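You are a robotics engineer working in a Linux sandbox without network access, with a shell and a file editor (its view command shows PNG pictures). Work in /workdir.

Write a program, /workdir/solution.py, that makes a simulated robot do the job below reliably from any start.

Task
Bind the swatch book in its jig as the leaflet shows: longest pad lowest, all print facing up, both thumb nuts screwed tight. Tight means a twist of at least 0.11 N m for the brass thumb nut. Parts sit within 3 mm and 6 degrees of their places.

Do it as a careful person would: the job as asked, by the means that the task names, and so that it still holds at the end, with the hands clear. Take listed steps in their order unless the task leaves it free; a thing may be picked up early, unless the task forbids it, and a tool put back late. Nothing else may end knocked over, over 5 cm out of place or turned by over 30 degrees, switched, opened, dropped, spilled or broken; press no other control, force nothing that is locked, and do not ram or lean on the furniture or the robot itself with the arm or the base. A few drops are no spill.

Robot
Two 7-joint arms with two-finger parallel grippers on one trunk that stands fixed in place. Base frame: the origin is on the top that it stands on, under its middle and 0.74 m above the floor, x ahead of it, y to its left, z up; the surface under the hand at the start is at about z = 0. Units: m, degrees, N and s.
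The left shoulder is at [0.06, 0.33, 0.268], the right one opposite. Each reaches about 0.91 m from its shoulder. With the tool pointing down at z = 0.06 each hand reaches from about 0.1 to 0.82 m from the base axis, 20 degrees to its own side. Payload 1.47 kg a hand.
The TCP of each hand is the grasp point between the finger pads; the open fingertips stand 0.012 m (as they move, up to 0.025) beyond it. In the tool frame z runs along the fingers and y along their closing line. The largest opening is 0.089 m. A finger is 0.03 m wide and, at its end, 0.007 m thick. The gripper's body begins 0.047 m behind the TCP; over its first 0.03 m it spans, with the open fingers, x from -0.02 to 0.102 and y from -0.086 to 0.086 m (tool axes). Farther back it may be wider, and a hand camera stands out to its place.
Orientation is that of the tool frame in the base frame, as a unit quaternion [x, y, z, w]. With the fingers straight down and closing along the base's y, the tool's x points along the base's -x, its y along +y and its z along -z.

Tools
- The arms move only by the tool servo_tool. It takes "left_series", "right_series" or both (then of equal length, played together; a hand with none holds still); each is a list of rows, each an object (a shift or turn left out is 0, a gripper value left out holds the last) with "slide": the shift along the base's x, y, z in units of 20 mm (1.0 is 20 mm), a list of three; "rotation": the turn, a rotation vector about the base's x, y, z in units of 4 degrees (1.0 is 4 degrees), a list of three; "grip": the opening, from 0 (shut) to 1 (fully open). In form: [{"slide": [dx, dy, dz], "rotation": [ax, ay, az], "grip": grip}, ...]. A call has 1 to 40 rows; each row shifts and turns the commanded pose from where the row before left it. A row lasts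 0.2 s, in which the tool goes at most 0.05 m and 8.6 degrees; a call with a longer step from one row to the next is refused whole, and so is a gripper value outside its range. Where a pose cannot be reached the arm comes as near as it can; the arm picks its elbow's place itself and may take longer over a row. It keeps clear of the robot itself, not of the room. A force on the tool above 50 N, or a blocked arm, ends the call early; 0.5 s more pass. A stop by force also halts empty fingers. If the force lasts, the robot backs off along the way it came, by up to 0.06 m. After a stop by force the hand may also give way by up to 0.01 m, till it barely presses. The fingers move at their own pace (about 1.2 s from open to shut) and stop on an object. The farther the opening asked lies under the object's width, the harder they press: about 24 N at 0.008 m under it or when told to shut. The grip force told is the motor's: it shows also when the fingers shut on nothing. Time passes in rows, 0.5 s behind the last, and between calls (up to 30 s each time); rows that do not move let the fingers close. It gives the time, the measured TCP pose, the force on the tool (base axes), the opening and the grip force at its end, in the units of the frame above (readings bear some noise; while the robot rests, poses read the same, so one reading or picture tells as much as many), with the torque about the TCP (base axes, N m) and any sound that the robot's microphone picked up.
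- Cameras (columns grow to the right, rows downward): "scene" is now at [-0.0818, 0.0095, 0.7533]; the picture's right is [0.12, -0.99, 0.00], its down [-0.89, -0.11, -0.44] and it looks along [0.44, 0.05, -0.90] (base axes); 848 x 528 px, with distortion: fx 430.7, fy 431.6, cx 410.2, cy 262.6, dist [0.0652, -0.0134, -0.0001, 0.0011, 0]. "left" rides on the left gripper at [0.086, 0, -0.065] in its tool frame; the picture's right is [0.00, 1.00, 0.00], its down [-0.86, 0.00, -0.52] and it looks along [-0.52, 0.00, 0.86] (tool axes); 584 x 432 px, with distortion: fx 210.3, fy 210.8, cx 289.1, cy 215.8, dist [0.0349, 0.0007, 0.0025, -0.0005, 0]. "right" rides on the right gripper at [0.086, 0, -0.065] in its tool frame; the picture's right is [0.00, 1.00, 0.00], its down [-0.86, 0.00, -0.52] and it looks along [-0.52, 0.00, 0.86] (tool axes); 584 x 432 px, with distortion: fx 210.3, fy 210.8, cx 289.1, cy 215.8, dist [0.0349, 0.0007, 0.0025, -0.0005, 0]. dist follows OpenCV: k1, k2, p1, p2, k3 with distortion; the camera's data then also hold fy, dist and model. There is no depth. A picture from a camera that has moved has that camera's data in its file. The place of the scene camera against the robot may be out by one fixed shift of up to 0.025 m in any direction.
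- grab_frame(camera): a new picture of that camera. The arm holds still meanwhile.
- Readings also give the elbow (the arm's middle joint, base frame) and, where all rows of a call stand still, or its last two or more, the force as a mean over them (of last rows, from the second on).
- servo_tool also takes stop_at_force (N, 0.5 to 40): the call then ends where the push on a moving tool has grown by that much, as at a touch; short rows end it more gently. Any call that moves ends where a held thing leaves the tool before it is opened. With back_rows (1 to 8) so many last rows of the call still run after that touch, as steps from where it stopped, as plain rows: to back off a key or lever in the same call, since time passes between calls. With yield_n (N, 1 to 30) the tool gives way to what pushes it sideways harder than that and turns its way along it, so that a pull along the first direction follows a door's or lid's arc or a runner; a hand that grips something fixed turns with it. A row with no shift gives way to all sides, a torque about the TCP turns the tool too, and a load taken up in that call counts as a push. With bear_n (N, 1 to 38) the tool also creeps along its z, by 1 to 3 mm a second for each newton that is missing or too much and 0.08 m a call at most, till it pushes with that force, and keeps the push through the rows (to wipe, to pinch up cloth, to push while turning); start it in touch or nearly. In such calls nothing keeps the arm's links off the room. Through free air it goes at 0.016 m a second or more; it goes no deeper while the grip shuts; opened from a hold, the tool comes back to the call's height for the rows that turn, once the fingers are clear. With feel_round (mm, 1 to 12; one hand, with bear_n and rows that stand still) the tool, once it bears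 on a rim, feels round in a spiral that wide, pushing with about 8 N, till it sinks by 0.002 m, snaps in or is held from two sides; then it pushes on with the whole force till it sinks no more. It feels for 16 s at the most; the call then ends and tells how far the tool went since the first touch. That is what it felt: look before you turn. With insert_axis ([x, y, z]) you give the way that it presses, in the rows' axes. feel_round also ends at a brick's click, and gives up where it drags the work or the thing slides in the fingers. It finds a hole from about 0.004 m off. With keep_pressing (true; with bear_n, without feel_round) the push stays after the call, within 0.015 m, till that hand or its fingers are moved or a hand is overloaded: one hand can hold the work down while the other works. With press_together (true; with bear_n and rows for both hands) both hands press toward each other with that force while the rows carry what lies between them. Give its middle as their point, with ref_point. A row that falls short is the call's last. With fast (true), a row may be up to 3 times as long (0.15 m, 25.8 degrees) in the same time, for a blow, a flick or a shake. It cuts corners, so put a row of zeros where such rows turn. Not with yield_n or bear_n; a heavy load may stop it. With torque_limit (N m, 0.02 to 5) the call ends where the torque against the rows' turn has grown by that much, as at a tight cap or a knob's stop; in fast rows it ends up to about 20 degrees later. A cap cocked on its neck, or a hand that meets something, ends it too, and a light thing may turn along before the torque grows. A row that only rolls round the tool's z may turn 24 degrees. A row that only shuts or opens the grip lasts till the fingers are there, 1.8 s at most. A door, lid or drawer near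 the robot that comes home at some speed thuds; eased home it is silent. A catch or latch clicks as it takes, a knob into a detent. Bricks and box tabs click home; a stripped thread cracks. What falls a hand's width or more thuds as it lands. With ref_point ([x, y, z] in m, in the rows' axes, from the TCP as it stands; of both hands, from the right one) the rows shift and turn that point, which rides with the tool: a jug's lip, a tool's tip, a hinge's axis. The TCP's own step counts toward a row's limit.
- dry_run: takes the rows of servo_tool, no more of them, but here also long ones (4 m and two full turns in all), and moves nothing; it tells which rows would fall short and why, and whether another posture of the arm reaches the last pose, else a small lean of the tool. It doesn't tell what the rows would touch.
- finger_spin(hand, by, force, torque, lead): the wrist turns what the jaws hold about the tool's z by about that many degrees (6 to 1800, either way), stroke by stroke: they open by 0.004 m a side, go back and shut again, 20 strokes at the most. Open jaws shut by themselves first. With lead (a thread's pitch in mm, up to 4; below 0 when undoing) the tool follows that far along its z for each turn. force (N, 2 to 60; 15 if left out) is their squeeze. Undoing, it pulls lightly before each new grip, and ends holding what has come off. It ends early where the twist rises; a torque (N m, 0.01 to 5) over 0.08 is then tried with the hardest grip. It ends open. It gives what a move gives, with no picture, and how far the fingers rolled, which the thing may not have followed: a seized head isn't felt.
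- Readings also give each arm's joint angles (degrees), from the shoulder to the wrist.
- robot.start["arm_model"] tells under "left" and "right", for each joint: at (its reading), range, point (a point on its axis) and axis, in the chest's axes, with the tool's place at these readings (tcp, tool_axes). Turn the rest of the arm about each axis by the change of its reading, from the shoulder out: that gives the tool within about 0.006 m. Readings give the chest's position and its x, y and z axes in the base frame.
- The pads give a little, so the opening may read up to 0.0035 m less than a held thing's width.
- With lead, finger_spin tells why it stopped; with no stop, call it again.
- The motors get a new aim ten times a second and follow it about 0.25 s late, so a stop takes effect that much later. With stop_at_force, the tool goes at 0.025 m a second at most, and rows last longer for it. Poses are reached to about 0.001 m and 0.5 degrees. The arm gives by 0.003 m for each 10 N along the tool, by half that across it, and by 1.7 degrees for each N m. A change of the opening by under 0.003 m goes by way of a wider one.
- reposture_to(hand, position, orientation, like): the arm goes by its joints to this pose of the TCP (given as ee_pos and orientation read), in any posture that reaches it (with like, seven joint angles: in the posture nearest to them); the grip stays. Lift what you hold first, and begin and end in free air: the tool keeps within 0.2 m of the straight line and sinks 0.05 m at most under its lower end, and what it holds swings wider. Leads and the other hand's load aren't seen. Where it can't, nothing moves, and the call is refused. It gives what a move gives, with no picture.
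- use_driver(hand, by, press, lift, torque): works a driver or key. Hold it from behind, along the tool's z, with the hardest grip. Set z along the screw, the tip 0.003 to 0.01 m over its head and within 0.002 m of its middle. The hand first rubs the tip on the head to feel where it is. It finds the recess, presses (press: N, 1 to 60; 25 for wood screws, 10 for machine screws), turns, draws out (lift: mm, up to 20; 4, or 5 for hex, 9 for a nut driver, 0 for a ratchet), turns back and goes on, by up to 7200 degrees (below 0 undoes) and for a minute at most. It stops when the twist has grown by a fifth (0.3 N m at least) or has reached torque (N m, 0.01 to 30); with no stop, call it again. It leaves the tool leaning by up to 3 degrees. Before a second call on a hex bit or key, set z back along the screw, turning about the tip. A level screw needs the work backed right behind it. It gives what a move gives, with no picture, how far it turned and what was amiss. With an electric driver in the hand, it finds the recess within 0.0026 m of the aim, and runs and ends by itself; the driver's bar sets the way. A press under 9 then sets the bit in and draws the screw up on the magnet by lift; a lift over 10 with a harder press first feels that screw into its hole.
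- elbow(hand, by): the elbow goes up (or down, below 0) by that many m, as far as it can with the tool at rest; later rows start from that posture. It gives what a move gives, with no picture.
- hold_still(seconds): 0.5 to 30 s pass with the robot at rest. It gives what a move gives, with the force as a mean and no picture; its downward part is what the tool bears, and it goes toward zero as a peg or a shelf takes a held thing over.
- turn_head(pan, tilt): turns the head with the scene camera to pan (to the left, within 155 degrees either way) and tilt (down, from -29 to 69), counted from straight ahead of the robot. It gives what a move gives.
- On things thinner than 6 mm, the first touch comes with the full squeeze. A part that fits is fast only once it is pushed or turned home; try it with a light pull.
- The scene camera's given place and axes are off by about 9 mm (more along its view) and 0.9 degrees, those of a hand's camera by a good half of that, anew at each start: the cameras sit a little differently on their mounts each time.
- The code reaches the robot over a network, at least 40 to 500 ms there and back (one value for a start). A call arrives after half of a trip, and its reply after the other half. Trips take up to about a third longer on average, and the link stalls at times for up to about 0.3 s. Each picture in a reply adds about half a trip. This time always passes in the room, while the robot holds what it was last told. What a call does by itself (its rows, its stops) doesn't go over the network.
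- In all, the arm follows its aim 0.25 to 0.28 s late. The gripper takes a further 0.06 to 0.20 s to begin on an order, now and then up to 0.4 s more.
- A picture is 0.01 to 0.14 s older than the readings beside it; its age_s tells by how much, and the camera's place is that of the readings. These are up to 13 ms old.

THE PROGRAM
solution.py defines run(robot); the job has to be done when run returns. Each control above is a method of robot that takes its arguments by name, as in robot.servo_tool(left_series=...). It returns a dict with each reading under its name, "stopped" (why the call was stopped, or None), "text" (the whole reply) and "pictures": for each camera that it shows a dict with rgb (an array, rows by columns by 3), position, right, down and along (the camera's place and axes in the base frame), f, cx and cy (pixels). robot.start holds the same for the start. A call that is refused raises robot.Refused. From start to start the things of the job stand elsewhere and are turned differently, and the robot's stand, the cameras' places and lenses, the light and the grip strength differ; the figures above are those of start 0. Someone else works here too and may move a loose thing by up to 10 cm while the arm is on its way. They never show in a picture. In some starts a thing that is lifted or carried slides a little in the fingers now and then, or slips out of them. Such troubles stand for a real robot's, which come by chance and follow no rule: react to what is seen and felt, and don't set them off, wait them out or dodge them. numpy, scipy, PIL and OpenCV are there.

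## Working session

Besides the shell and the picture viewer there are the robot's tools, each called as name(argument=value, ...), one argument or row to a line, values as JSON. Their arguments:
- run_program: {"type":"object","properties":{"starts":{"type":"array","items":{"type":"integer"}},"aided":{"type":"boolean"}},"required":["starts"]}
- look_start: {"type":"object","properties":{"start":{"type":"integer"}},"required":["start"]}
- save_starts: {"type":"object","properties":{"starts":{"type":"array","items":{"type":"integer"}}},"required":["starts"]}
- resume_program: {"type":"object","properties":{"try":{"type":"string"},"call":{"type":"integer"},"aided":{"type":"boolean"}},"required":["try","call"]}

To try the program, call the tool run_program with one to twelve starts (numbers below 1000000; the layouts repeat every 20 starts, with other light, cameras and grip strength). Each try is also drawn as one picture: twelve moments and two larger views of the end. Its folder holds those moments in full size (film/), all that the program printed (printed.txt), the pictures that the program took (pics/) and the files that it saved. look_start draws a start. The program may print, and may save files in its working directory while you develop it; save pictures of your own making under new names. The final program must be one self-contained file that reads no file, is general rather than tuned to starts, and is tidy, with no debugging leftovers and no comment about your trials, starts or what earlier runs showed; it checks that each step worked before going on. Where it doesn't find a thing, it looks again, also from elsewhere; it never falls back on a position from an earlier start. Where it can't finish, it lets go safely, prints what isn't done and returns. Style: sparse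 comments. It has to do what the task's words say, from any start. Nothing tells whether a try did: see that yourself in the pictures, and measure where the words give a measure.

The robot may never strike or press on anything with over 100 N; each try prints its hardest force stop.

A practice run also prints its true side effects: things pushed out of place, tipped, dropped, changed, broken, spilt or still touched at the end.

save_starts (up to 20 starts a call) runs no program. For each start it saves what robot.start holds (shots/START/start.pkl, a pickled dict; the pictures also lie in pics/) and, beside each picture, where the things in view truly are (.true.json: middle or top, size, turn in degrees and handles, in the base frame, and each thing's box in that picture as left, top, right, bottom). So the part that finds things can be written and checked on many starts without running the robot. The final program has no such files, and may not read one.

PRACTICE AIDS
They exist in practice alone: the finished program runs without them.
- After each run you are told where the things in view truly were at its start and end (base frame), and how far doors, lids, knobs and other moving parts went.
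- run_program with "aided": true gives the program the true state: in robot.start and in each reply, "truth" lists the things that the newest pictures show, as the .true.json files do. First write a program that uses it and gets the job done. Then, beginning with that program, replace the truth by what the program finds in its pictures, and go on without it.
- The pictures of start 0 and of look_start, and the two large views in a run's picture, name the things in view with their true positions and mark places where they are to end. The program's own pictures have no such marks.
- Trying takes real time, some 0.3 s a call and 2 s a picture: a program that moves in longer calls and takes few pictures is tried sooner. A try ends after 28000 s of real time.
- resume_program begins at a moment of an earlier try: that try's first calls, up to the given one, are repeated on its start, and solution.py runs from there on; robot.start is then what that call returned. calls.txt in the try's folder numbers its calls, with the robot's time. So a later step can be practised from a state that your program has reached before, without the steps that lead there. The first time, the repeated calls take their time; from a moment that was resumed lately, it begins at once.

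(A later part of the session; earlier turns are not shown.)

```bash
cd /workdir && ls && cat build.sh && cat dev/debug.py && wc -l src/*.py && cat src/1_vision.py
```

```text
build.sh
dev
pics
runs
shots
solution.py
src
src_v1
start0
v
#!/bin/bash
# build.sh [final|extra.py]
cd /workdir
if [ "$1" = final ]; then cat src/*.py | grep -v '#D$' > solution.py; else cat src/*.py dev/debug.py $1 > solution.py; fi
python3 -c "import solution"


np.set_printoptions(suppress=True, linewidth=220)
def log(*a): print(*a)
def brief(F): return ' '.join(f'{k[:2]}{v:.2f}' for k, v in F.support.items())
def show(name, F):
    print(name, np.round(F.pose[:3, 3] * 1e3, 1), np.round(turn_of(inv(level(0, 0, 0, yaw_of(F.pose))) @ F.pose)[:2], 1), round(yaw_of(F.pose), 1), brief(F))
def audit(job):
    pass
  333 src/1_vision.py
  154 src/2_arm.py
  472 src/3_job.py
  959 total
"""Binds the swatch book: six pads and the front cover go on the posts, then both thumb nuts are screwed tight."""
from collections import namedtuple
from functools import cached_property

import cv2
import numpy as np
from numpy.linalg import inv
from scipy.spatial.transform import Rotation

# A plate's frame lies on its top face midway between the holes; x points to the near end.
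Plate = namedtuple('Plate', 'name length thickness hue saturation')
PLATES = [
    Plate('purple pad', 0.204, 0.0045, 270, 0.34),
    Plate('blue pad', 0.185, 0.0045, 215, 0.56),
    Plate('green pad', 0.166, 0.0045, 151, 0.38),
    Plate('yellow pad', 0.147, 0.0045, 42, 0.56),
    Plate('orange pad', 0.128, 0.0045, 19, 0.56),
    Plate('pink pad', 0.109, 0.0045, 340, 0.24),
    Plate('front cover', 0.090, 0.003, 219, 0.35),
]
BACK_COVER = Plate('back cover', 0.210, 0.003, 219, 0.35)
WIDTH, HOLE_INSET, HOLE_SIDE, HOLE_RADIUS = 0.058, 0.016, 0.019, 0.0032
REST_TOP, BACK_COVER_TOP, POST_LENGTH = 0.012, 0.011, 0.037
POST_TIP = [(0.0025, -0.007), (0.0025, -0.0008), (0.0017, 0.0)]
NUT_HEIGHT, NUT_WIDTH = 0.013, 0.0165
NUT_PROFILE = [(0.0082, 0.0), (0.0082, 0.0122), (0.0074, NUT_HEIGHT)]


def pose(shift=(0, 0, 0), turn=(0, 0, 0)):
    """A 4x4 pose from a shift in m and a rotation vector in degrees."""
    T = np.eye(4)
    T[:3, :3] = Rotation.from_rotvec(turn, degrees=True).as_matrix()
    T[:3, 3] = shift
    return T


def level(x, y, z, yaw):
    return pose((x, y, z), (0, 0, yaw))


def apply(T, points):
    return np.asarray(points, float) @ T[:3, :3].T + T[:3, 3]


def turn_of(T):
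    return Rotation.from_matrix(T[:3, :3]).as_rotvec(degrees=True)


def bearing(vector):
    return np.degrees(np.arctan2(vector[1], vector[0]))


def yaw_of(T):
    return bearing(T[:, 0])


def tilt_of(T):
    return np.degrees(np.arccos(min(1.0, abs(T[2, 2]))))


def wrap(angle):
    return (angle + 180) % 360 - 180


def heading(angle):
    return np.array([np.cos(np.radians(angle)), np.sin(np.radians(angle))])


def ramp(value, low, high):
    return np.clip((value - low) / (high - low), 0, 1)


def middle_of(plate):
    return np.array([HOLE_INSET - plate.length / 2, 0, 0])


def corners_of(plate):
    tail = HOLE_INSET - plate.length
    return np.array([[x, y * WIDTH / 2, 0] for x, y in ((HOLE_INSET, -1), (HOLE_INSET, 1), (tail, 1), (tail, -1))])


def sample(image, pixels):
    pixels = pixels.astype(np.float32)
    return cv2.remap(image, pixels[..., 0], pixels[..., 1], cv2.INTER_LINEAR, borderMode=cv2.BORDER_REPLICATE)


class View:
    """A picture and its camera; mount is the camera's true pose against the one that the robot gives."""

    def __init__(self, picture, mount=np.eye(4)):
        self.rgb = picture['rgb']
        self.size = np.array(self.rgb.shape[1::-1])
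        self.given = pose(picture['position'])
        u, _, vt = np.linalg.svd(np.array([picture['right'], picture['down'], picture['along']], float).T)
        self.given[:3, :3] = u @ vt
        self.camera = self.given @ mount
        self.focal = np.array([picture['f'], picture.get('fy', picture['f'])])
        self.centre = np.array([picture['cx'], picture['cy']])
        self.dist = np.array(picture.get('dist', np.zeros(5)), float)
        self.likenesses = {}

    def project(self, points):
        c = (np.asarray(points) - self.camera[:3, 3]) @ self.camera[:3, :3]
        x, y = (np.clip(c[..., i] / np.maximum(c[..., 2], 1e-3), -1.7, 1.7) for i in (0, 1))
        k1, k2, p1, p2, k3 = self.dist
        r2 = x * x + y * y
        gain = 1 + r2 * (k1 + r2 * (k2 + r2 * k3))
        bent = np.stack([x * gain + 2 * p1 * x * y + p2 * (r2 + 2 * x * x),
                         y * gain + p1 * (r2 + 2 * y * y) + 2 * p2 * x * y], -1)
        return bent * self.focal + self.centre

    def on_plane(self, pixels, z):
        bent = (np.asarray(pixels, float).reshape(-1, 1, 2) - self.centre) / self.focal
        xy = cv2.undistortPoints(bent, np.eye(3), self.dist).reshape(-1, 2)
        rays = np.c_[xy, np.ones(len(xy))] @ self.camera[:3, :3].T
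        return self.camera[:3, 3] + rays * ((z - self.camera[2, 3]) / np.minimum(rays[:, 2], -1e-3))[:, None]

    def shows(self, pixels, margin=4):
        return np.all((pixels > margin) & (pixels < self.size - 1 - margin), axis=-1)

    @cached_property
    def colour(self):
        """The picture scaled so that the table is white."""
        image = cv2.GaussianBlur(self.rgb.astype(np.float32), (0, 0), 0.6)
        some = image[::4, ::4].reshape(-1, 3)
        some = some[some.mean(1) >= np.percentile(some.mean(1), 55)]
        white = np.ones(3)
        for limit in (0.22, 0.1, 0.06):
            ratio = some / white + 1e-6
            tint = np.ptp(ratio, axis=1) / ratio.mean(1)
            white = np.median(some[tint <= max(limit, np.percentile(tint, 20))], axis=0)
        return (image / np.maximum(white, 1)).astype(np.float32)

    @cached_property
    def hsv(self):
        return cv2.split(cv2.cvtColor(self.colour, cv2.COLOR_RGB2HSV))

    @cached_property
    def gold(self):
        return self.colour[..., :2].mean(2, keepdims=True) - self.colour[..., 2:]

    @cached_property
    def brass(self):
        hue, saturation, _ = self.hsv
        return (ramp(abs(wrap(hue - 41)), 22, 12) * ramp(saturation, 0.12, 0.36)).astype(np.float32)

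    def likeness(self, plate):
        """How much each pixel has the plate's colour, from 0 to 1."""
        if plate not in self.likenesses:
            hue, saturation, value = self.hsv
            like = ramp(abs(wrap(hue - plate.hue)), 20, 9) * ramp(saturation / plate.saturation, 0.5, 0.8)
            if 'cover' in plate.name:
                like *= ramp(saturation, 0.54, 0.46) * ramp(value, 0.75, 0.65)
            elif 'blue' in plate.name:
                like *= ramp(saturation, 0.36, 0.48)
            self.likenesses[plate] = like.astype(np.float32)
        return self.likenesses[plate]


# Points of a model, where their edges lie in the picture, the outward normals there, and whether each was found.
Edges = namedtuple('Edges', 'points pixels normals found group')


def trace(view, image, like, pixels, normals, reach, contrast=0.9):
    """The likeliest edge along each normal: sharp, unlike a shadow's, with the thing's colour inside and another outside."""
    steps = np.arange(-reach - 3.5, reach + 3.6, 0.5)
    lines = pixels[:, None] + steps[:, None] * normals[:, None]
    profile = sample(image, lines).reshape(*lines.shape[:2], -1)
    alike = sample(like, lines)
    change = profile[:, 7:-5] - profile[:, 5:-7]
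    slope = np.linalg.norm(change, axis=2)
    before, here, after = slope[:, :-2], slope[:, 1:-1], slope[:, 2:]
    sharp = np.linalg.norm(change[:, 1:-1] - (profile[:, 12:-2] - profile[:, 2:-12]) / 5, axis=2)
    inner, outer, steps = alike[:, 2:-12], alike[:, 12:-2], steps[7:-7]
    score = sharp * ((here >= before) & (here > after) & (here > 0.015)) * (0.1 + inner) * (1 - contrast * outer)
    best = np.arange(len(pixels)), (score / (1 + (steps / (2 * reach)) ** 2)).argmax(1)
    bend = np.minimum(before[best] - 2 * here[best] + after[best], -1e-6)
    offset = steps[best[1]] + np.clip(0.25 * (before[best] - after[best]) / bend, -0.5, 0.5)
    return pixels + offset[:, None] * normals, score[best] > 0


def rim_edges(view, T, plate, points, outward, reach, group, contrast=0.9):
    pixels = view.project(apply(T, points))
    along = view.project(apply(T, points + 1e-4 * np.cross(outward, [0, 0, 1]))) - pixels
    normals = along[:, ::-1] * [1, -1] / np.maximum(np.linalg.norm(along, axis=1, keepdims=True), 1e-9)
    normals *= np.sign(((view.project(apply(T, points + 1e-4 * outward)) - pixels) * normals).sum(1))[:, None]
    keep = view.shows(pixels)
    if not keep.any():
        return []
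    image = view.gold if plate == BACK_COVER else view.colour
    measured, found = trace(view, image, view.likeness(plate), pixels[keep], normals[keep], reach, contrast)
    return [Edges(points[keep], measured, normals[keep], found, group)]


def plate_edges(view, T, plate, reach, holes=True):
    eye = apply(inv(T), view.camera[:3, 3])
    corners = corners_of(plate)
    edges = []
    for a, b, group in zip(corners, np.roll(corners, -1, 0), ('head', 'side', 'tail', 'side')):
        if group == 'tail' and 'pad' in plate.name:  # the print runs too close to that edge
            continue
        outward = np.cross(b - a, [0, 0, 1]) / np.linalg.norm(b - a)
        points = a + np.linspace(0.04, 0.96, 30 if group == 'side' else 18)[:, None] * (b - a)
        if (eye - a) @ outward > 0 and plate != BACK_COVER:
            points[:, 2] -= plate.thickness
        contrast = 0.5 if 'cover' in plate.name else 0.9
        edges += rim_edges(view, T, plate, points, np.tile(outward, (len(points), 1)), reach, group, contrast)
    if holes and reach <= 2.5:
        ring = np.array([[*heading(a), 0] for a in range(0, 360, 18)])
        points = np.vstack([[0, side * HOLE_SIDE, 0] + HOLE_RADIUS * ring for side in (-1, 1)])
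        edges += rim_edges(view, T, plate, points, -np.vstack([ring, ring]), min(reach, 1.5), 'holes', 0.0)
    return edges


def brass_edges(view, T, profile, centre, reach, group):
    """The silhouette of an upright turned brass piece, given by its (radius, height) rings, without its foot."""
    solid = np.array([[*(radius * heading(a)), z] for radius, z in profile for a in range(0, 360, 12)]) + centre
    flat = view.project(apply(T, solid))
    if not view.shows(flat).all():
        return []
    hull = cv2.convexHull(flat.astype(np.float32), returnPoints=False).ravel()
    foot = solid[:, 2] == solid[:, 2].min()
    points, normals = [], []
    for i, j in zip(hull, np.roll(hull, -1)):
        length = np.linalg.norm(flat[j] - flat[i])
        if length < 0.05 or foot[i] and foot[j]:
            continue
        normal = (flat[j] - flat[i])[::-1] * [1, -1] / length
        count = max(1, int(length / 1.5))
        for share in (np.arange(count) + 0.5) / count:
            points.append(solid[i] + share * (solid[j] - solid[i]))
            normals.append(normal * np.sign(normal @ (flat[i] - flat.mean(0))))
    if not points:
        return []
    points, normals = np.array(points), np.array(normals)
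    measured, found = trace(view, view.gold, view.brass, view.project(apply(T, points)), normals, reach)
    return [Edges(points, measured, normals, found, group)]


def post_edges(view, T, reach, top=(0, 0, 0)):
    return brass_edges(view, T, POST_TIP, top, reach, 'posts')


def jig_edges(view, T, reach):
    edges = plate_edges(view, T, BACK_COVER, reach, holes=False)
    for side in (-1, 1) if reach <= 4 else ():
        edges += post_edges(view, T, reach, [0, side * HOLE_SIDE, POST_LENGTH])
    return edges


def nut_edges(view, T, reach):
    return brass_edges(view, T, NUT_PROFILE, [0, 0, 0], reach, 'nut')


# support: for each group of edges, the share that lies where the fitted model has it.
Fit = namedtuple('Fit', 'pose support mount')


def fit(views, edges_of, start, slack, reaches, calibrate=False):
    """Moves a model from start, by about slack (m, degrees; own axes), till its edges meet those in the views."""
    mount = inv(views[0].given) @ views[0].camera
    sigma = np.r_[slack, 0.4, 0.4, 0.006, 0.006, 0.01, [1.0] * 3][:14 if calibrate else 8]
    x = np.zeros(len(sigma))

    def unpack(x):
        v = x * sigma
        moved = mount @ pose(v[8:11], v[11:14]) if calibrate else mount
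        for view in views:
            view.camera = view.given @ moved
        return start @ pose(v[:3], v[3:6]), v[6:8], moved

    def misses(x, traced):
        T, swell, _ = unpack(x)
        return np.concatenate([((view.project(apply(T, e.points)) - e.pixels) * e.normals).sum(1)
                               + swell[int(e.group in ('posts', 'holes'))] for view, e in traced])

    for reach in reaches:
        T = unpack(x)[0]
        traced = [(view, e) for view in views for e in edges_of(view, T, reach)]
        if not traced:
            return Fit(start, {}, unpack(0 * x)[2])
        found = np.concatenate([e.found for _, e in traced])
        for scale in (0.6, 0.3, 0.2, 0.2):
            miss = misses(x, traced)
            slopes = np.array([misses(x + step, traced) - miss for step in np.eye(len(x)) * 1e-3]).T / 1e-3
            weights = found / (1 + (miss / (scale * reach)) ** 2) / max(0.8, 0.4 * reach) ** 2
            x = x - np.linalg.solve(slopes.T * weights @ slopes + np.eye(len(x)), slopes.T @ (weights * miss) + x)
    good = found & (abs(misses(x, traced)) < 0.8)
    groups = np.concatenate([[e.group] * len(e.points) for _, e in traced])
    T, _, moved = unpack(x)
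    return Fit(T, {str(g): float(good[groups == g].mean()) for g in np.unique(groups)}, moved)


def outlines(view, mask, z):
    """The outlines of a mask's patches, laid on the plane at height z, each with its pixels."""
    contours, _ = cv2.findContours(mask.astype(np.uint8), cv2.RETR_EXTERNAL, cv2.CHAIN_APPROX_NONE)
    for contour in contours:
        if len(contour) >= 8:
            xy = view.on_plane(contour, z)[:, :2]
            if np.abs(xy).max() < 1.0:
                yield xy.astype(np.float32), contour


# score: 1 for a whole thing of the right size, less for a piece of one.
Sighting = namedtuple('Sighting', 'score xy yaw')


def sight_plates(view, plate, z):
    mask = cv2.morphologyEx((view.likeness(plate) > 0.5).astype(np.uint8), cv2.MORPH_OPEN, np.ones((3, 3)))
    sightings = []
    for xy, _ in outlines(view, mask, z):
        centre, (length, width), yaw = cv2.minAreaRect(xy)
        if length < width:
            length, width, yaw = width, length, yaw + 90
        area = cv2.contourArea(xy)
        if area > 0.12 * plate.length * WIDTH and length < plate.length + 0.04 and width < WIDTH + 0.035:
            misfit = abs(length / plate.length - 1) + abs(width / WIDTH - 1) / 2 + (1 - area / (length * width))
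            sightings.append(Sighting(1 / (1 + 2 * misfit), np.array(centre), yaw))
    return sorted(sightings, key=lambda s: -s.score)


def sight_nuts(view):
    _, saturation, _ = view.hsv
    mask = cv2.morphologyEx((view.brass > 0.7).astype(np.uint8), cv2.MORPH_CLOSE, np.ones((3, 3)))
    sightings = []
    for xy, contour in outlines(view, mask, NUT_HEIGHT / 2):
        centre, sides, _ = cv2.minAreaRect(xy)
        patch = cv2.drawContours(np.zeros_like(mask), [contour], 0, 1, -1) > 0
        depth = np.percentile(saturation[patch], 85)
        if 0.008 < min(sides) < 0.024 and max(sides) < 0.04 and depth > 0.36:
            score = min(1.0, depth / 0.5) / (1 + 3 * abs(min(sides) / NUT_WIDTH - 1))
            sightings.append(Sighting(score, np.array(centre), 0.0))
    return sorted(sightings, key=lambda s: -s.score)
```

```bash
cd /workdir && cat src/2_arm.py
```

```text
FLIP = pose(turn=(180, 0, 0))
CAMERA = pose((0.086, 0, -0.065), Rotation.from_euler('xyz', (-31.12, 0, 90), degrees=True).as_rotvec(degrees=True))
WIDE, OPEN, NARROW, SHUT = 1.0, 0.82, 0.38, 0.0
TRAVEL_HEIGHT, BASE_ROOM, TRUNK_ROOM = 0.10, 0.225, 0.19


def upright(xy, z, yaw):
    """The tool with its fingers down and its camera towards yaw."""
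    return level(*xy[:2], z, yaw) @ FLIP


def raised(T, height):
    return pose((0, 0, height)) @ T


def distance(a, b):
    return np.linalg.norm(np.subtract(a[:2], b[:2]))


def finger_length(gap):
    """How far the fingertips stand beyond the TCP at this opening."""
    return np.interp(gap, [0, 0.016, 0.027, 0.044, 0.058, 0.067, 0.076, 0.089],
                     [0.0245, 0.0254, 0.0253, 0.0238, 0.0217, 0.0197, 0.0169, 0.0123])


class Arm:
    """pose is where the tool is; aim is the commanded pose, about which it scatters from move to move."""

    def __init__(self, robot, side):
        self.robot, self.side = robot, side
        self.sign = 1 if side == 'left' else -1
        self.base = np.array([0.06, 0.33 * self.sign])
        self.mount, self.bias = np.eye(4), np.zeros(3)
        self.parked = False
        self.note(robot.start)

    def note(self, reply, expected=None):
        self.pose = pose(reply[self.side + '_ee_pos'] + self.bias)
        self.pose[:3, :3] = Rotation.from_quat(reply[self.side + '_orientation']).as_matrix()
        self.gap = reply[self.side + '_finger_gap']
        self.force = np.array(reply[self.side + '_contact_force'])
        self.joints = reply[self.side + '_joint angles']
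        self.stopped = reply['stopped']
        if 'sound' in reply['text'] or self.stopped: log('   ', self.side, reply['time_s'], np.round(self.pose[:3, 3], 4), self.force, [l[:110] for l in reply['text'].split('\n') if l.startswith(('sound', 'stopped'))])  #D
        if expected is None or self.stopped or np.abs(self.pose - expected).max() > 0.015:
            self.aim, self.readings = self.pose.copy(), 1
        else:
            miss = (self.pose - expected)[:3, 3]
            fresh = np.linalg.norm((expected - self.aim)[:3, 3]) > 0.025 or np.abs(miss).max() > 0.002
            self.readings = 1.3 if fresh else min(self.readings + 1, 4)
            self.aim = pose(miss / self.readings) @ expected

    def look(self):
        view = View(self.robot.grab_frame(camera=self.side)['pictures'][self.side], self.mount)
        seen = view.given @ inv(CAMERA)
        change = 0.6 * (seen - self.pose)[:3, 3]
        self.bias = self.bias + change
        self.pose = seen
        self.aim[:3, 3] += change
        self.aim[:3, :3] = seen[:3, :3]
        return view

    def roll(self, T):
        """The wrist's turn against the plane of the arm."""
        return wrap(yaw_of(T) - bearing(T[:2, 3] - self.base))

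    def effort(self, T):
        return distance(T[:, 3], self.base) + 0.1 * ramp(abs(self.roll(T)), 120, 170)

    def rows(self, way, step, turn_step=8):
        rows = []
        for a, b in zip([self.aim, *way], way):
            shift, turn = b[:3, 3] - a[:3, 3], turn_of(b @ inv(a))
            count = int(np.ceil(max(np.linalg.norm(shift) / step, np.linalg.norm(turn) / turn_step, 1e-6)))
            rows += [{'slide': (shift / count / 0.02).tolist(), 'rotation': (turn / count / 4).tolist()}] * count
        return rows

    def move(self, *way, step=0.03, grip=None, **limits):
        """Goes through the poses in straight lines; tells whether it got to the end."""
        rows = self.rows(way, step) + [{}]
        if grip is not None:
            rows[0] = dict(rows[0], grip=grip)
        for first in range(0, len(rows), 40):
            reply = self.robot.servo_tool(**{self.side + '_series': rows[first:first + 40]}, **limits)
            if reply['stopped']:
                break
        self.note(reply, way[-1])
        self.parked = False
        if not self.stopped and np.abs(self.pose - way[-1])[:3, 3].max() > 0.004: log('    SHORT', self.side, np.round(way[-1][:3, 3], 3), np.round((self.pose - way[-1])[:3, 3], 4), self.joints)  #D
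        return not self.stopped and np.linalg.norm((self.pose - way[-1])[:3, 3]) < 0.008

    def rise(self, z=TRAVEL_HEIGHT, **options):
        self.move(raised(self.aim, max(0, z - self.aim[2, 3])), **options)

    def grip(self, opening):
        self.note(self.robot.servo_tool(**{self.side + '_series': [{'grip': opening}]}), self.aim)

    def spin(self, by, **options):
        reply = self.robot.finger_spin(hand=self.side, by=by, **options)
        self.note(reply)
        log('  spin', options, reply['fingers rolled'], np.round(self.pose[:3, 3], 4), self.gap)  #D
        return reply['fingers rolled']

    def reaches(self, *way):
        rows = self.rows(way, 0.2, 60)
        text = self.robot.dry_run(**{self.side + '_series': rows})['text']
        if not text.startswith('every'): log('    dry', self.side, np.round(way[-1][:3, 3], 3), round(yaw_of(way[-1])), text[:140])  #D
        return text.startswith('every row is in reach')

    def clear_of_robot(self, xy):
        xy = np.array(xy[:2], float)
        for centre, room in [(self.base, BASE_ROOM), (self.base * [1, -1], BASE_ROOM), ((0, 0), TRUNK_ROOM)] * 3:
            if distance(xy, centre) < room:
                xy = centre + (xy - centre) * room / distance(xy, centre)
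        return xy

    def route(self, target):
        """Up, across around the robot's bases without winding the wrist over its stop, and down to the target."""
        start = self.aim
        low, high = (max(TRAVEL_HEIGHT, T[2, 3]) for T in (start, target))
        way = [raised(start, low - start[2, 3])] if low > start[2, 3] + 0.005 else []
        winding = self.roll(target) - self.roll(start)
        count = int(max(distance(start[:, 3], target[:, 3]) / 0.04, abs(winding) / 24))
        for share in np.linspace(0, 1, count + 2)[1:-1]:
            xy = self.clear_of_robot(start[:2, 3] + share * (target[:2, 3] - start[:2, 3]))
            yaw = self.roll(start) + share * winding + bearing(xy - self.base)
            way.append(upright(xy, low + share * (high - low), yaw))
        return way + ([raised(target, high - target[2, 3])] if high > target[2, 3] + 0.005 else []) + [target]

    def travel(self, target, **options):
        return self.move(*self.route(target), step=0.045, **options)

    def unfold(self, azimuth, radius, z, roll):
        """Goes by the joints to a pose in free air, with the elbow up."""
        if self.aim[2, 3] < 0.23 or self.aim[0, 3] > 0.42:
            xy = self.clear_of_robot([min(self.aim[0, 3], 0.40), self.aim[1, 3]])
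            self.travel(upright(xy, max(0.24, self.aim[2, 3]), yaw_of(self.aim)))
        target = upright(self.base + radius * heading(azimuth), z, azimuth + roll)
        like = [float(angle) for angle in (-self.sign * azimuth, 0, 0, 130, 0, 50, self.sign * roll)]
        orientation = Rotation.from_matrix(target[:3, :3]).as_quat().tolist()
        try:
            self.note(self.robot.reposture_to(hand=self.side, position=target[:3, 3].tolist(),
                                              orientation=orientation, like=like))
        except self.robot.Refused:
            log('    REFUSED', self.side, like, self.joints)  #D
            self.travel(target)
        self.parked = False

    def park(self):
        if not self.parked:
            self.unfold(60 * self.sign, 0.40, 0.30, 60)
            self.parked = True
```

```bash
cd /workdir && cat src/3_job.py
```

```text
class Setback(Exception):
    """A step did not work."""


LOOK_HEIGHT, LOOK_LIMIT = 0.13, 0.50
FINE = [10, 6, 4, 2.5, 2, 1.5]
PITCH, SNUG, TIGHT = 0.8, 0.14, 0.2


def lying(plate, xy, yaw, z):
    return level(*xy, z, yaw) @ pose(-middle_of(plate))


def along(yaw, wanted):
    """The direction of a line that is nearer to the wanted one."""
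    return wanted + wrap(2 * (yaw - wanted)) / 2


def fit_plate(view, plate, start, slack, reaches=FINE):
    return fit([view], lambda v, T, reach: plate_edges(v, T, plate, reach), start, slack, reaches)


def fit_upright(views, edges_of, start, slack=0.003, rise=1e-5, reaches=FINE[1:]):
    return fit(views, edges_of, start, [slack, slack, rise, 0.01, 0.01, 0.01], reaches)


def merit(found):
    return found.support.get('side', 0) + found.support.get('holes', 0)


def grasp_of(plate, T):
    """The tool's pose for gripping a plate across its middle, with the camera over its holes."""
    middle = T @ pose(middle_of(plate))
    if tilt_of(T) < 3:
        middle = level(*middle[:3, 3], yaw_of(T))
    grasp = middle @ pose((0, 0, finger_length(WIDTH) - plate.thickness - 0.0025)) @ FLIP
    tips = apply(grasp, [[x, y, finger_length(WIDTH)] for x in (-0.012, 0.012) for y in (-0.032, 0.032)])
    return raised(grasp, max(0, 0.001 - tips[:, 2].min()))


def clutter(view, T):
    """How much that is not bare table lies where the fingers come down at this tool pose."""
    spots = [[x, side * y, 0] for side in (-1, 1) for x in np.linspace(-0.02, 0.02, 9) for y in np.linspace(0.018, 0.046, 8)]
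    pixels = view.project(apply(level(*T[:2, 3], 0.006, yaw_of(T)), spots))
    weights = 1 + 3 * (np.abs(spots)[:, 1] < 0.032)
    return np.average(ramp(sample(view.hsv[1], pixels[None])[0], 0.14, 0.26), weights=weights)


class Job:
    def __init__(self, robot):
        self.robot = robot
        self.arms = [Arm(robot, 'left'), Arm(robot, 'right')]
        self.views, self.lookouts = [], 0
        self.jigs, self.hints = {}, {}
        self.bound, self.nuts = [], {}
        self.carried = None

    @property
    def stack(self):
        return sum(plate.thickness for plate in self.bound)

    @property
    def jig(self):
        return next(iter(self.jigs.values()))

    # Getting about and finding things

    def go(self, arm, target, **options):
        for other in self.arms:
            if other is not arm:
                other.park()
        if arm.parked or abs(arm.joints[2]) > 35:
            arm.unfold(np.clip(bearing(target[:2, 3] - arm.base), -45, 45), 0.33, 0.24, np.clip(arm.roll(target), -160, 160))
        return arm.travel(target, **options)

    def hands_for(self, xy, yaw):
        return sorted(self.arms, key=lambda arm: arm.effort(upright(xy, 0, yaw)))

    def look_at(self, arm, xy, yaw, z=LOOK_HEIGHT, grip=OPEN):
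        self.go(arm, upright(arm.clear_of_robot([min(xy[0], LOOK_LIMIT), xy[1]]), z, yaw), grip=grip)
        return arm.look()

    def look_around(self):
        """New pictures of the table by the head and both hands, each time from another place."""
        x, y, yaw = [(0.33, 0.29, 90), (0.30, 0.10, 90), (0.30, 0.52, 90), (0.36, 0.20, 10)][self.lookouts % 4]
        self.lookouts += 1
        for arm in self.arms:
            arm.park()
        self.views = [View(self.robot.grab_frame(camera='scene')['pictures']['scene'])]
        for arm in self.arms:
            self.views.append(self.look_at(arm, (x, y * arm.sign), yaw, 0.30, WIDE))

    def search(self, name, sight, examine):
        """Examines the sightings of a thing, the best first, and looks around anew till one is confirmed."""
        for lap in range(5):
            if lap or not self.views:
                self.look_around()
            sightings = sorted((s for view in self.views for s in sight(view)), key=lambda s: -s.score)
            if name in self.hints:
                sightings.insert(0, self.hints.pop(name))
            tried = []
            for seen in sightings:
                if len(tried) < 4 and 0.03 < seen.xy[0] < 0.72 and all(distance(seen.xy, xy) > 0.04 for xy in tried):
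                    tried.append(seen.xy)
                    log(name, 'lap', lap, round(seen.score, 2), np.round(seen.xy, 3), round(seen.yaw))  #D
                    found = examine(seen)
                    if found:
                        return found
        raise Setback(f'the {name} was not found')

    def attempt(self, step, *arguments, tries=7):
        for remaining in reversed(range(tries)):
            try:
                return step(*arguments)
            except (Setback, self.robot.Refused) as trouble:
                print(f'Setback: {trouble}')
                self.let_go()
                if not remaining:
                    raise Setback(str(trouble))

    def let_go(self):
        """Puts what a hand still carries back where it came from, and lifts the hands clear."""
        if self.carried:
            (arm, grasp, opening), self.carried = self.carried, None
            if arm.gap > 0.008:
                arm.travel(raised(grasp, 0.04))
                arm.move(grasp, step=0.003, stop_at_force=4)
            arm.grip(opening)
        for arm in self.arms:
            if arm.aim[2, 3] < TRAVEL_HEIGHT - 0.01:
                arm.rise()

    # The jig

    def find_jig(self):
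        sight = lambda view: sight_plates(view, BACK_COVER, BACK_COVER_TOP)
        guess = self.search('back cover', sight, self.examine_jig)
        for arm in reversed(self.arms):
            self.attempt(self.calibrate, arm, guess, tries=3)

    def jig_in(self, view, xy):
        fits = [fit([view], jig_edges, lying(BACK_COVER, seen.xy, seen.yaw + turn, BACK_COVER_TOP),
                    [0.008, 0.008, 1e-4, 0.05, 0.05, 3], FINE[:4])
                for seen in sight_plates(view, BACK_COVER, BACK_COVER_TOP)[:2] if distance(seen.xy, xy) < 0.06
                for turn in (0, 180)]
        for found in fits: show('  jig?', found)  #D
        fits = [found for found in fits if found.support.get('side', 0) > 0.5 and found.support.get('posts', 0) > 0.15]
        return max(fits, key=lambda found: found.support['posts']).pose if fits else None

    def examine_jig(self, seen):
        found = self.jig_in(self.look_at(self.arms[1], seen.xy, along(seen.yaw, 90), 0.15), seen.xy)
        return None if found is None else [found]

    def calibrate(self, arm, guess):
        """Measures the posts and how the hand's camera sits on its mount, from five places."""
        jig, views = guess[0], []
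        for back, z, turn in ((0.07, 0.15, 0), (0.04, 0.12, -80), (-0.01, 0.09, 0), (0.04, 0.085, 0), (0.08, 0.085, 0)):
            yaw = yaw_of(jig) + turn
            views.append(self.look_at(arm, jig[:2, 3] - back * heading(yaw), yaw, z))
            if len(views) == 1:
                found = self.jig_in(views[0], apply(jig, middle_of(BACK_COVER)))
                jig = jig if found is None else found
        found = fit(views, jig_edges, jig, [0.008, 0.008, 1e-4, 0.05, 0.05, 3], [20, 14] + FINE, calibrate=True)
        show('jig ' + arm.side, found); log('  mount', np.round(found.mount[:3, 3] * 1e3, 2), np.round(turn_of(found.mount), 2))  #D
        if min(found.support.get('side', 0), found.support.get('head', 0), 1.5 * found.support.get('posts', 0)) < 0.6:
            raise Setback(f'the {arm.side} camera could not measure the posts')
        arm.mount, self.jigs[arm] = found.mount, found.pose

    # Pads and cover

    def find_plate(self, plate):
        top = REST_TOP + plate.thickness
        return self.search(plate.name, lambda view: sight_plates(view, plate, top), lambda seen: self.examine_plate(plate, seen))

    def examine_plate(self, plate, seen):
        top = REST_TOP + plate.thickness
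        for z in (LOOK_HEIGHT, LOOK_HEIGHT, 0.17, 0.11):
            yaw = along(seen.yaw, yaw_of(self.jig))
            arm = self.hands_for(seen.xy, yaw)[0]
            view = self.look_at(arm, seen.xy, yaw, z)
            near = [s for s in sight_plates(view, plate, top) if distance(s.xy, seen.xy) < 0.2]
            if not near:
                return None
            seen = near[0]
            found = max((fit_plate(view, plate, lying(plate, seen.xy, seen.yaw + turn, top), [0.006, 0.006, 0.012, 5, 5, 3], [14] + FINE)
                         for turn in (0, 180)), key=merit)
            show('  hover', found)  #D
            if merit(found) > 1.25 and found.pose[2, 3] < 0.07:
                self.hints[plate.name] = Sighting(1, apply(found.pose, middle_of(plate))[:2], yaw_of(found.pose))
                return arm, found.pose, view

    def draw_out(self, arm, plate, T, view, shift):
        """Slides a plate sideways along its rails with the fingertips, after any plate that is in its way."""
        middle = apply(T, middle_of(plate))
        outward = shift / np.linalg.norm(shift)
        for other in PLATES[len(self.bound):]:
            for seen in sight_plates(view, other, middle[2])[:other != plate]:
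                ahead, aside = (seen.xy - middle[:2]) @ outward, (seen.xy - middle[:2]) @ T[:2, 0]
                lacking = np.linalg.norm(shift) + WIDTH + 0.024 - ahead
                if seen.score > 0.4 and ahead > 0.03 and abs(aside) < 0.1 and lacking > 0.004:
                    self.draw_out(arm, other, *self.find_plate(other)[1:], outward * (lacking + 0.006))
                    return
        log('  draw out', plate.name, np.round(shift, 3))  #D
        self.look_at(arm, middle[:2] + 0.06 * outward, yaw_of(T), grip=SHUT)
        for lean in (25, 35, 45):
            leaning = pose(middle, lean * np.array([-outward[1], outward[0], 0])) @ level(0, 0, 0, yaw_of(T)) @ FLIP
            touch = leaning @ pose((0, 0, -finger_length(0)))
            way = [pose((*(0.04 * outward), 0.05)) @ touch, raised(touch, 0.014)]
            if arm.reaches(*way, touch, pose((*shift, 0)) @ touch):
                break
        else:
            raise Setback(f'the {plate.name} is out of reach')
        arm.move(*way)
        if not arm.move(raised(touch, -0.003), step=0.0015, stop_at_force=2.5):
            pressed = raised(arm.aim, -0.0012)
            arm.move(pressed, pose((*shift, 0)) @ pressed, step=0.005)
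            log('  dragged', arm.force)  #D
        arm.move(pose((*(0.01 * outward), 0.05)) @ arm.aim)
        self.hints[plate.name] = Sighting(1, middle[:2] + shift, yaw_of(T))

    def pick_plate(self, plate):
        for _ in range(6):
            arm, T, view = self.find_plate(plate)
            grasp = grasp_of(plate, T)
            offset = grasp[:2, 3] - arm.base
            if arm.reaches(*arm.route(raised(grasp, 0.035)), grasp):
                break
            if np.linalg.norm(offset) > 0.21:
                arm = next(other for other in self.arms if other is not arm)
                self.look_at(arm, grasp[:2, 3], yaw_of(T))
                if arm.reaches(*arm.route(raised(grasp, 0.035)), grasp):
                    break
                raise Setback(f'the {plate.name} is out of reach')
            outward = T[:2, 1] * np.sign(T[:2, 1] @ offset)
            needed = np.sqrt(0.205 ** 2 - min(0.2, abs(T[:2, 0] @ offset)) ** 2) - outward @ offset
            self.draw_out(arm, plate, T, view, outward * np.clip(needed, 0.02, 0.1))
        else:
            raise Setback(f'the {plate.name} could not be brought into reach')
        arm.travel(raised(grasp, 0.035), grip=OPEN)
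        found = fit_plate(arm.look(), plate, T, [0.003, 0.003, 0.003, 2, 2, 2])
        show('  low', found)  #D
        if merit(found) < 1.1 or distance(found.pose[:, 3], T[:, 3]) > 0.005:
            raise Setback(f'the {plate.name} has moved')
        grasp = grasp_of(plate, found.pose)
        arm.move(raised(grasp, 0.018))
        if not arm.move(grasp, step=0.004, stop_at_force=5):
            raise Setback(f'the fingers met something at the {plate.name}')
        arm.grip(0.5)
        self.carried = arm, grasp, OPEN
        if abs(arm.gap - WIDTH) > 0.004:
            self.carried = None
            arm.grip(OPEN)
            raise Setback(f'the {plate.name} was not gripped')
        return arm, inv(arm.pose) @ found.pose

    def in_hand(self, arm, plate, held):
        """Measures how the plate sits in the fingers now."""
        view = arm.look()
        if arm.gap < WIDTH - 0.006:
            self.carried = None
            self.hints[plate.name] = Sighting(1, arm.pose[:2, 3], yaw_of(arm.pose))
            arm.grip(OPEN)
            raise Setback(f'the {plate.name} slipped out of the fingers')
        middle = pose(middle_of(plate))
        for slide, sink, pitch in [(0, 0, 0), (0.008, 0, 0), (-0.008, 0, 0), (0, 0, 10), (0, 0, -10), (0, 0, 22), (0, 0, -22)]:
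            start = arm.pose @ held @ middle @ pose((slide, 0, -sink), (0, pitch, 0)) @ inv(middle)
            found = fit_plate(view, plate, start, [0.006, 0.002, 0.006, 1.5, 6, 1], [24, 16] + FINE)
            now = inv(arm.pose) @ found.pose
            log('  held', np.round((FLIP @ now @ middle)[:3, 3] * 1e3, 1), np.round(turn_of(FLIP @ now), 1), 'off', np.round((inv(self.jigs[arm]) @ found.pose)[:3, 3] * 1e3, 1), brief(found), arm.gap)  #D
            if merit(found) > 1.2:
                return now
        raise Setback(f'the {plate.name} sits badly in the fingers')

    def bind(self, plate):
        arm, held = self.pick_plate(plate)
        jig = self.jigs[arm]
        at = lambda height: raised(jig, height + plate.thickness) @ inv(held)
        height = lambda: (inv(jig) @ arm.pose @ held)[2, 3] - plate.thickness
        arm.travel(at(POST_LENGTH + 0.03))
        for nudge in ((0, 0), (0, 0), (0.001, 0), (-0.001, 0), (0, 0.001), (0, -0.001)):
            jig = self.jigs[arm] @ pose((*nudge, 0))
            held = self.in_hand(arm, plate, held)
            if tilt_of(held) > 15:
                raise Setback(f'the {plate.name} has tipped in the fingers')
            if arm.move(at(POST_LENGTH + 0.014)) and arm.move(at(POST_LENGTH + 0.01)):
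                held = self.in_hand(arm, plate, held)
                if arm.move(at(POST_LENGTH + 0.006)) and arm.move(at(POST_LENGTH + 0.003)):
                    arm.move(at(self.stack + 0.002), step=0.002, stop_at_force=6)
                    held = self.in_hand(arm, plate, held)
                    if height() < POST_LENGTH - 0.003 and distance((arm.pose @ held)[:, 3], jig[:, 3]) < 0.003:
                        break
                    arm.move(raised(arm.aim, POST_LENGTH + 0.014 - height()))
        else:
            raise Setback(f'the {plate.name} did not go onto the posts')
        for _ in range(3):
            if height() > self.stack + 0.004:
                arm.move(at(self.stack + 0.002), step=0.002, stop_at_force=8)
        log('  release at', round((height() - self.stack) * 1e3, 1), arm.force)  #D
        self.carried = None
        arm.grip(OPEN)
        self.seat(arm, plate)
        self.bound.append(plate)

    def seat(self, arm, plate):
        """Checks that the plate lies flat and straight on the stack, and puts that right."""
        place = raised(self.jigs[arm], self.stack + plate.thickness)
        self.hints[plate.name] = Sighting(1, apply(place, middle_of(plate))[:2], yaw_of(place))
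        for remaining in (3, 2, 1, 0):
            view = self.look_at(arm, apply(place, middle_of(plate)), yaw_of(place), TRAVEL_HEIGHT)
            found = fit_plate(view, plate, place, [0.003, 0.003, 0.006, 1.5, 3, 2], [16] + FINE)
            error = inv(place) @ found.pose
            log('  seat', np.round(error[:3, 3] * 1e3, 1), np.round(turn_of(error), 1), brief(found))  #D
            if merit(found) < 0.8 or np.linalg.norm(error[:2, 3]) > 0.003:
                break
            if error[2, 3] > 0.0025:
                arm.move(upright(apply(place, [-0.022, 0, 0]), TRAVEL_HEIGHT, yaw_of(place)), grip=SHUT)
                arm.grip(SHUT)
                arm.move(raised(arm.aim, place[2, 3] + finger_length(0) - arm.aim[2, 3]), step=0.004, stop_at_force=8)
                arm.rise()
            elif abs(yaw_of(error)) * plate.length > 0.16 and remaining:
                grasp = raised(grasp_of(plate, place), 0.003)
                arm.move(raised(grasp, 0.012))
                arm.move(grasp, step=0.003, stop_at_force=5)
                arm.grip(0.6)
                arm.grip(OPEN)
            else:
                return
        raise Setback(f'the {plate.name} is not seated on the stack')

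    # Thumb nuts

    def in_jig(self, xy):
        x, y, _ = apply(inv(self.jig), [*xy[:2], 0])
        return -0.205 < x < 0.03 and abs(y) < 0.042

    def loose_nuts(self, view):
        return [seen for seen in sight_nuts(view) if not self.in_jig(seen.xy)]

    def examine_nut(self, seen):
        """A nut on the table is in the same place from two viewpoints; a picture of one is not."""
        arm = self.hands_for(seen.xy, 90)[0]
        before = None
        for back, z in ((0.0, LOOK_HEIGHT), (0.06, 0.12), (0.02, LOOK_HEIGHT), (0.07, 0.12)):
            view = self.look_at(arm, seen.xy - [0, back], 90, z, WIDE)
            near = sorted(self.loose_nuts(view), key=lambda s: distance(s.xy, seen.xy))
            fits = [fit_upright([view], nut_edges, level(*s.xy, 0, 0)) for s in near[:3] if distance(s.xy, seen.xy) < 0.14]
            for found in fits: show('  nut?', found)  #D
            fits = [found.pose for found in fits if found.support.get('nut', 0) > 0.55]
            if not fits:
                return None
            if before is not None and distance(fits[0][:, 3], before[:, 3]) < 0.002:
                self.hints['thumb nut'] = Sighting(1, fits[0][:2, 3], 0)
                return fits[0], view
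            before, seen = fits[0], Sighting(1, fits[0][:2, 3], 0)

    def nut_grasps(self, T, view):
        """Hands and yaws for gripping a nut, the roomiest first."""
        choices = []
        for arm in self.arms:
            for yaw in range(0, 360, 30):
                grasp = upright(T[:2, 3], finger_length(NUT_WIDTH) + 0.004, yaw)
                camera = apply(grasp, [0.1, 0, 0])
                cramped = ramp(camera[0], 0.44, 0.62) + ramp(distance(camera, arm.clear_of_robot(camera)), 0, 0.15)
                cramped += ramp(distance(T[:, 3], arm.base), 0.2, 0.16) + ramp(abs(arm.roll(grasp)), 150, 175)
                choices.append((arm.effort(grasp) + 3 * clutter(view, grasp) + 0.5 * cramped, arm, grasp))
        choices.sort(key=lambda choice: choice[0])
        first = choices[0][1]
        return [c[1:] for c in choices if c[1] is first][:4] + [c[1:] for c in choices if c[1] is not first][:4]

    def pick_nut(self):
        T, view = self.search('thumb nut', self.loose_nuts, self.examine_nut)
        for arm, grasp in self.nut_grasps(T, view):
            if arm.parked:
                self.look_at(arm, T[:2, 3], yaw_of(grasp))
            if arm.reaches(*arm.route(raised(grasp, 0.03)), grasp):
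                break
        else:
            raise Setback('the thumb nut is out of reach')
        log('  nut grasp', arm.side, round(yaw_of(grasp)), round(float(clutter(view, grasp)), 2))  #D
        arm.travel(raised(grasp, 0.08), grip=NARROW)
        for above in (0.025, 0.012, 0.0):
            if not arm.move(raised(grasp, above), step=0.005, stop_at_force=5):
                raise Setback('the hand met something at the thumb nut')
            found = fit_upright([arm.look()], nut_edges, T)
            show('  nut', found)  #D
            if found.support.get('nut', 0) < 0.45 or distance(found.pose[:, 3], T[:, 3]) > 0.004:
                raise Setback('the thumb nut has moved')
            T = found.pose
            grasp = upright(T[:2, 3], grasp[2, 3], yaw_of(grasp))
        held = (inv(arm.pose) @ T)[:3, 3] * [1, 0, 1]
        arm.grip(SHUT)
        if abs(arm.gap - NUT_WIDTH) > 0.0025:
            arm.grip(NARROW)
            raise Setback('the thumb nut was not gripped')
        self.carried = arm, grasp, NARROW
        return arm, held

    def nut_in_hand(self, arm, held):
        view = arm.look()
        if arm.gap < NUT_WIDTH - 0.005:
            self.carried = None
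            self.hints['thumb nut'] = Sighting(1, arm.pose[:2, 3], 0)
            arm.grip(NARROW)
            raise Setback('the thumb nut slipped out of the fingers')
        found = fit_upright([view], nut_edges, arm.pose @ pose(held) @ FLIP)
        now = (inv(arm.pose) @ found.pose)[:3, 3]
        log('  nut held', np.round(held * 1e3, 1), np.round(now * 1e3, 1), brief(found), arm.gap)  #D
        return view, now

    def put_nut(self, side):
        arm, held = self.pick_nut()
        self.nut_in_hand(arm, held)
        post = self.jigs[arm] @ pose((0, side * HOLE_SIDE, POST_LENGTH))
        at = lambda x, y, z: post @ pose((x, y, z)) @ FLIP @ pose(-held)
        arm.travel(at(-0.012, 0, 0.02))
        view, _ = self.nut_in_hand(arm, held)
        found = fit_upright([view], post_edges, post, 0.001, reaches=FINE[2:])
        log('  post', np.round((inv(post) @ found.pose)[:2, 3] * 1e3, 2), brief(found))  #D
        if found.support.get('posts', 0) > 0.6:
            post = found.pose
        for x, y in [(0, 0), (0, 0)] + [0.0012 * heading(angle) for angle in (0, 180, 90, 270)]:
            for z in (0.01, 0.006, 0.003):
                arm.move(at(x, y, z))
            self.nut_in_hand(arm, held)
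            arm.move(at(x, y, -0.005), step=0.001, stop_at_force=4)
            depth = post[2, 3] - apply(arm.pose, held)[2]
            log('  nut depth', round(depth * 1e3, 2), np.round((inv(post) @ arm.pose @ pose(held))[:2, 3] * 1e3, 2))  #D
            if depth > 0.0014:
                break
        else:
            raise Setback('the thumb nut did not go onto its post')
        self.carried = None
        self.hints.pop('thumb nut', None)
        self.nuts[side] = arm, post
        self.screw(side, SNUG)

    def screw(self, side, torque):
        """Turns a nut till the twist has risen to the torque."""
        arm, post = self.nuts[side]
        lowest = self.jigs[arm][2, 3] + self.stack + finger_length(NUT_WIDTH) + 0.004
        if distance(arm.aim[:, 3], post[:, 3]) > 0.004 or arm.aim[2, 3] > lowest + 0.015:
            self.go(arm, upright(post[:2, 3], lowest + 0.018, yaw_of(post)), grip=NARROW)
            arm.move(upright(post[:2, 3], lowest, yaw_of(post)), step=0.005, stop_at_force=5)
        for _ in range(6):
            arm.spin(900, torque=torque, lead=PITCH)
            if arm.stopped:
                break
            arm.move(upright(post[:2, 3], max(lowest, arm.aim[2, 3]), yaw_of(arm.aim)))
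        arm.rise(grip=NARROW)

    def run(self):
        try:
            self.find_jig()
            for plate in PLATES:
                self.attempt(self.bind, plate)
            for side in (-1, 1):
                self.attempt(self.put_nut, side)
            for side in (1, -1):
                self.screw(side, TIGHT)
            audit(self)  #D
            print('The swatch book is bound and both thumb nuts are tight.')
        except Setback as trouble:
            missing = [plate.name for plate in PLATES[len(self.bound):]] + ['thumb nut'] * (2 - len(self.nuts))
            print(f'Stopped: {trouble}. Not done: {", ".join(missing)}.')
        for arm in self.arms:
            arm.park()


def run(robot):
    Job(robot).run()
```

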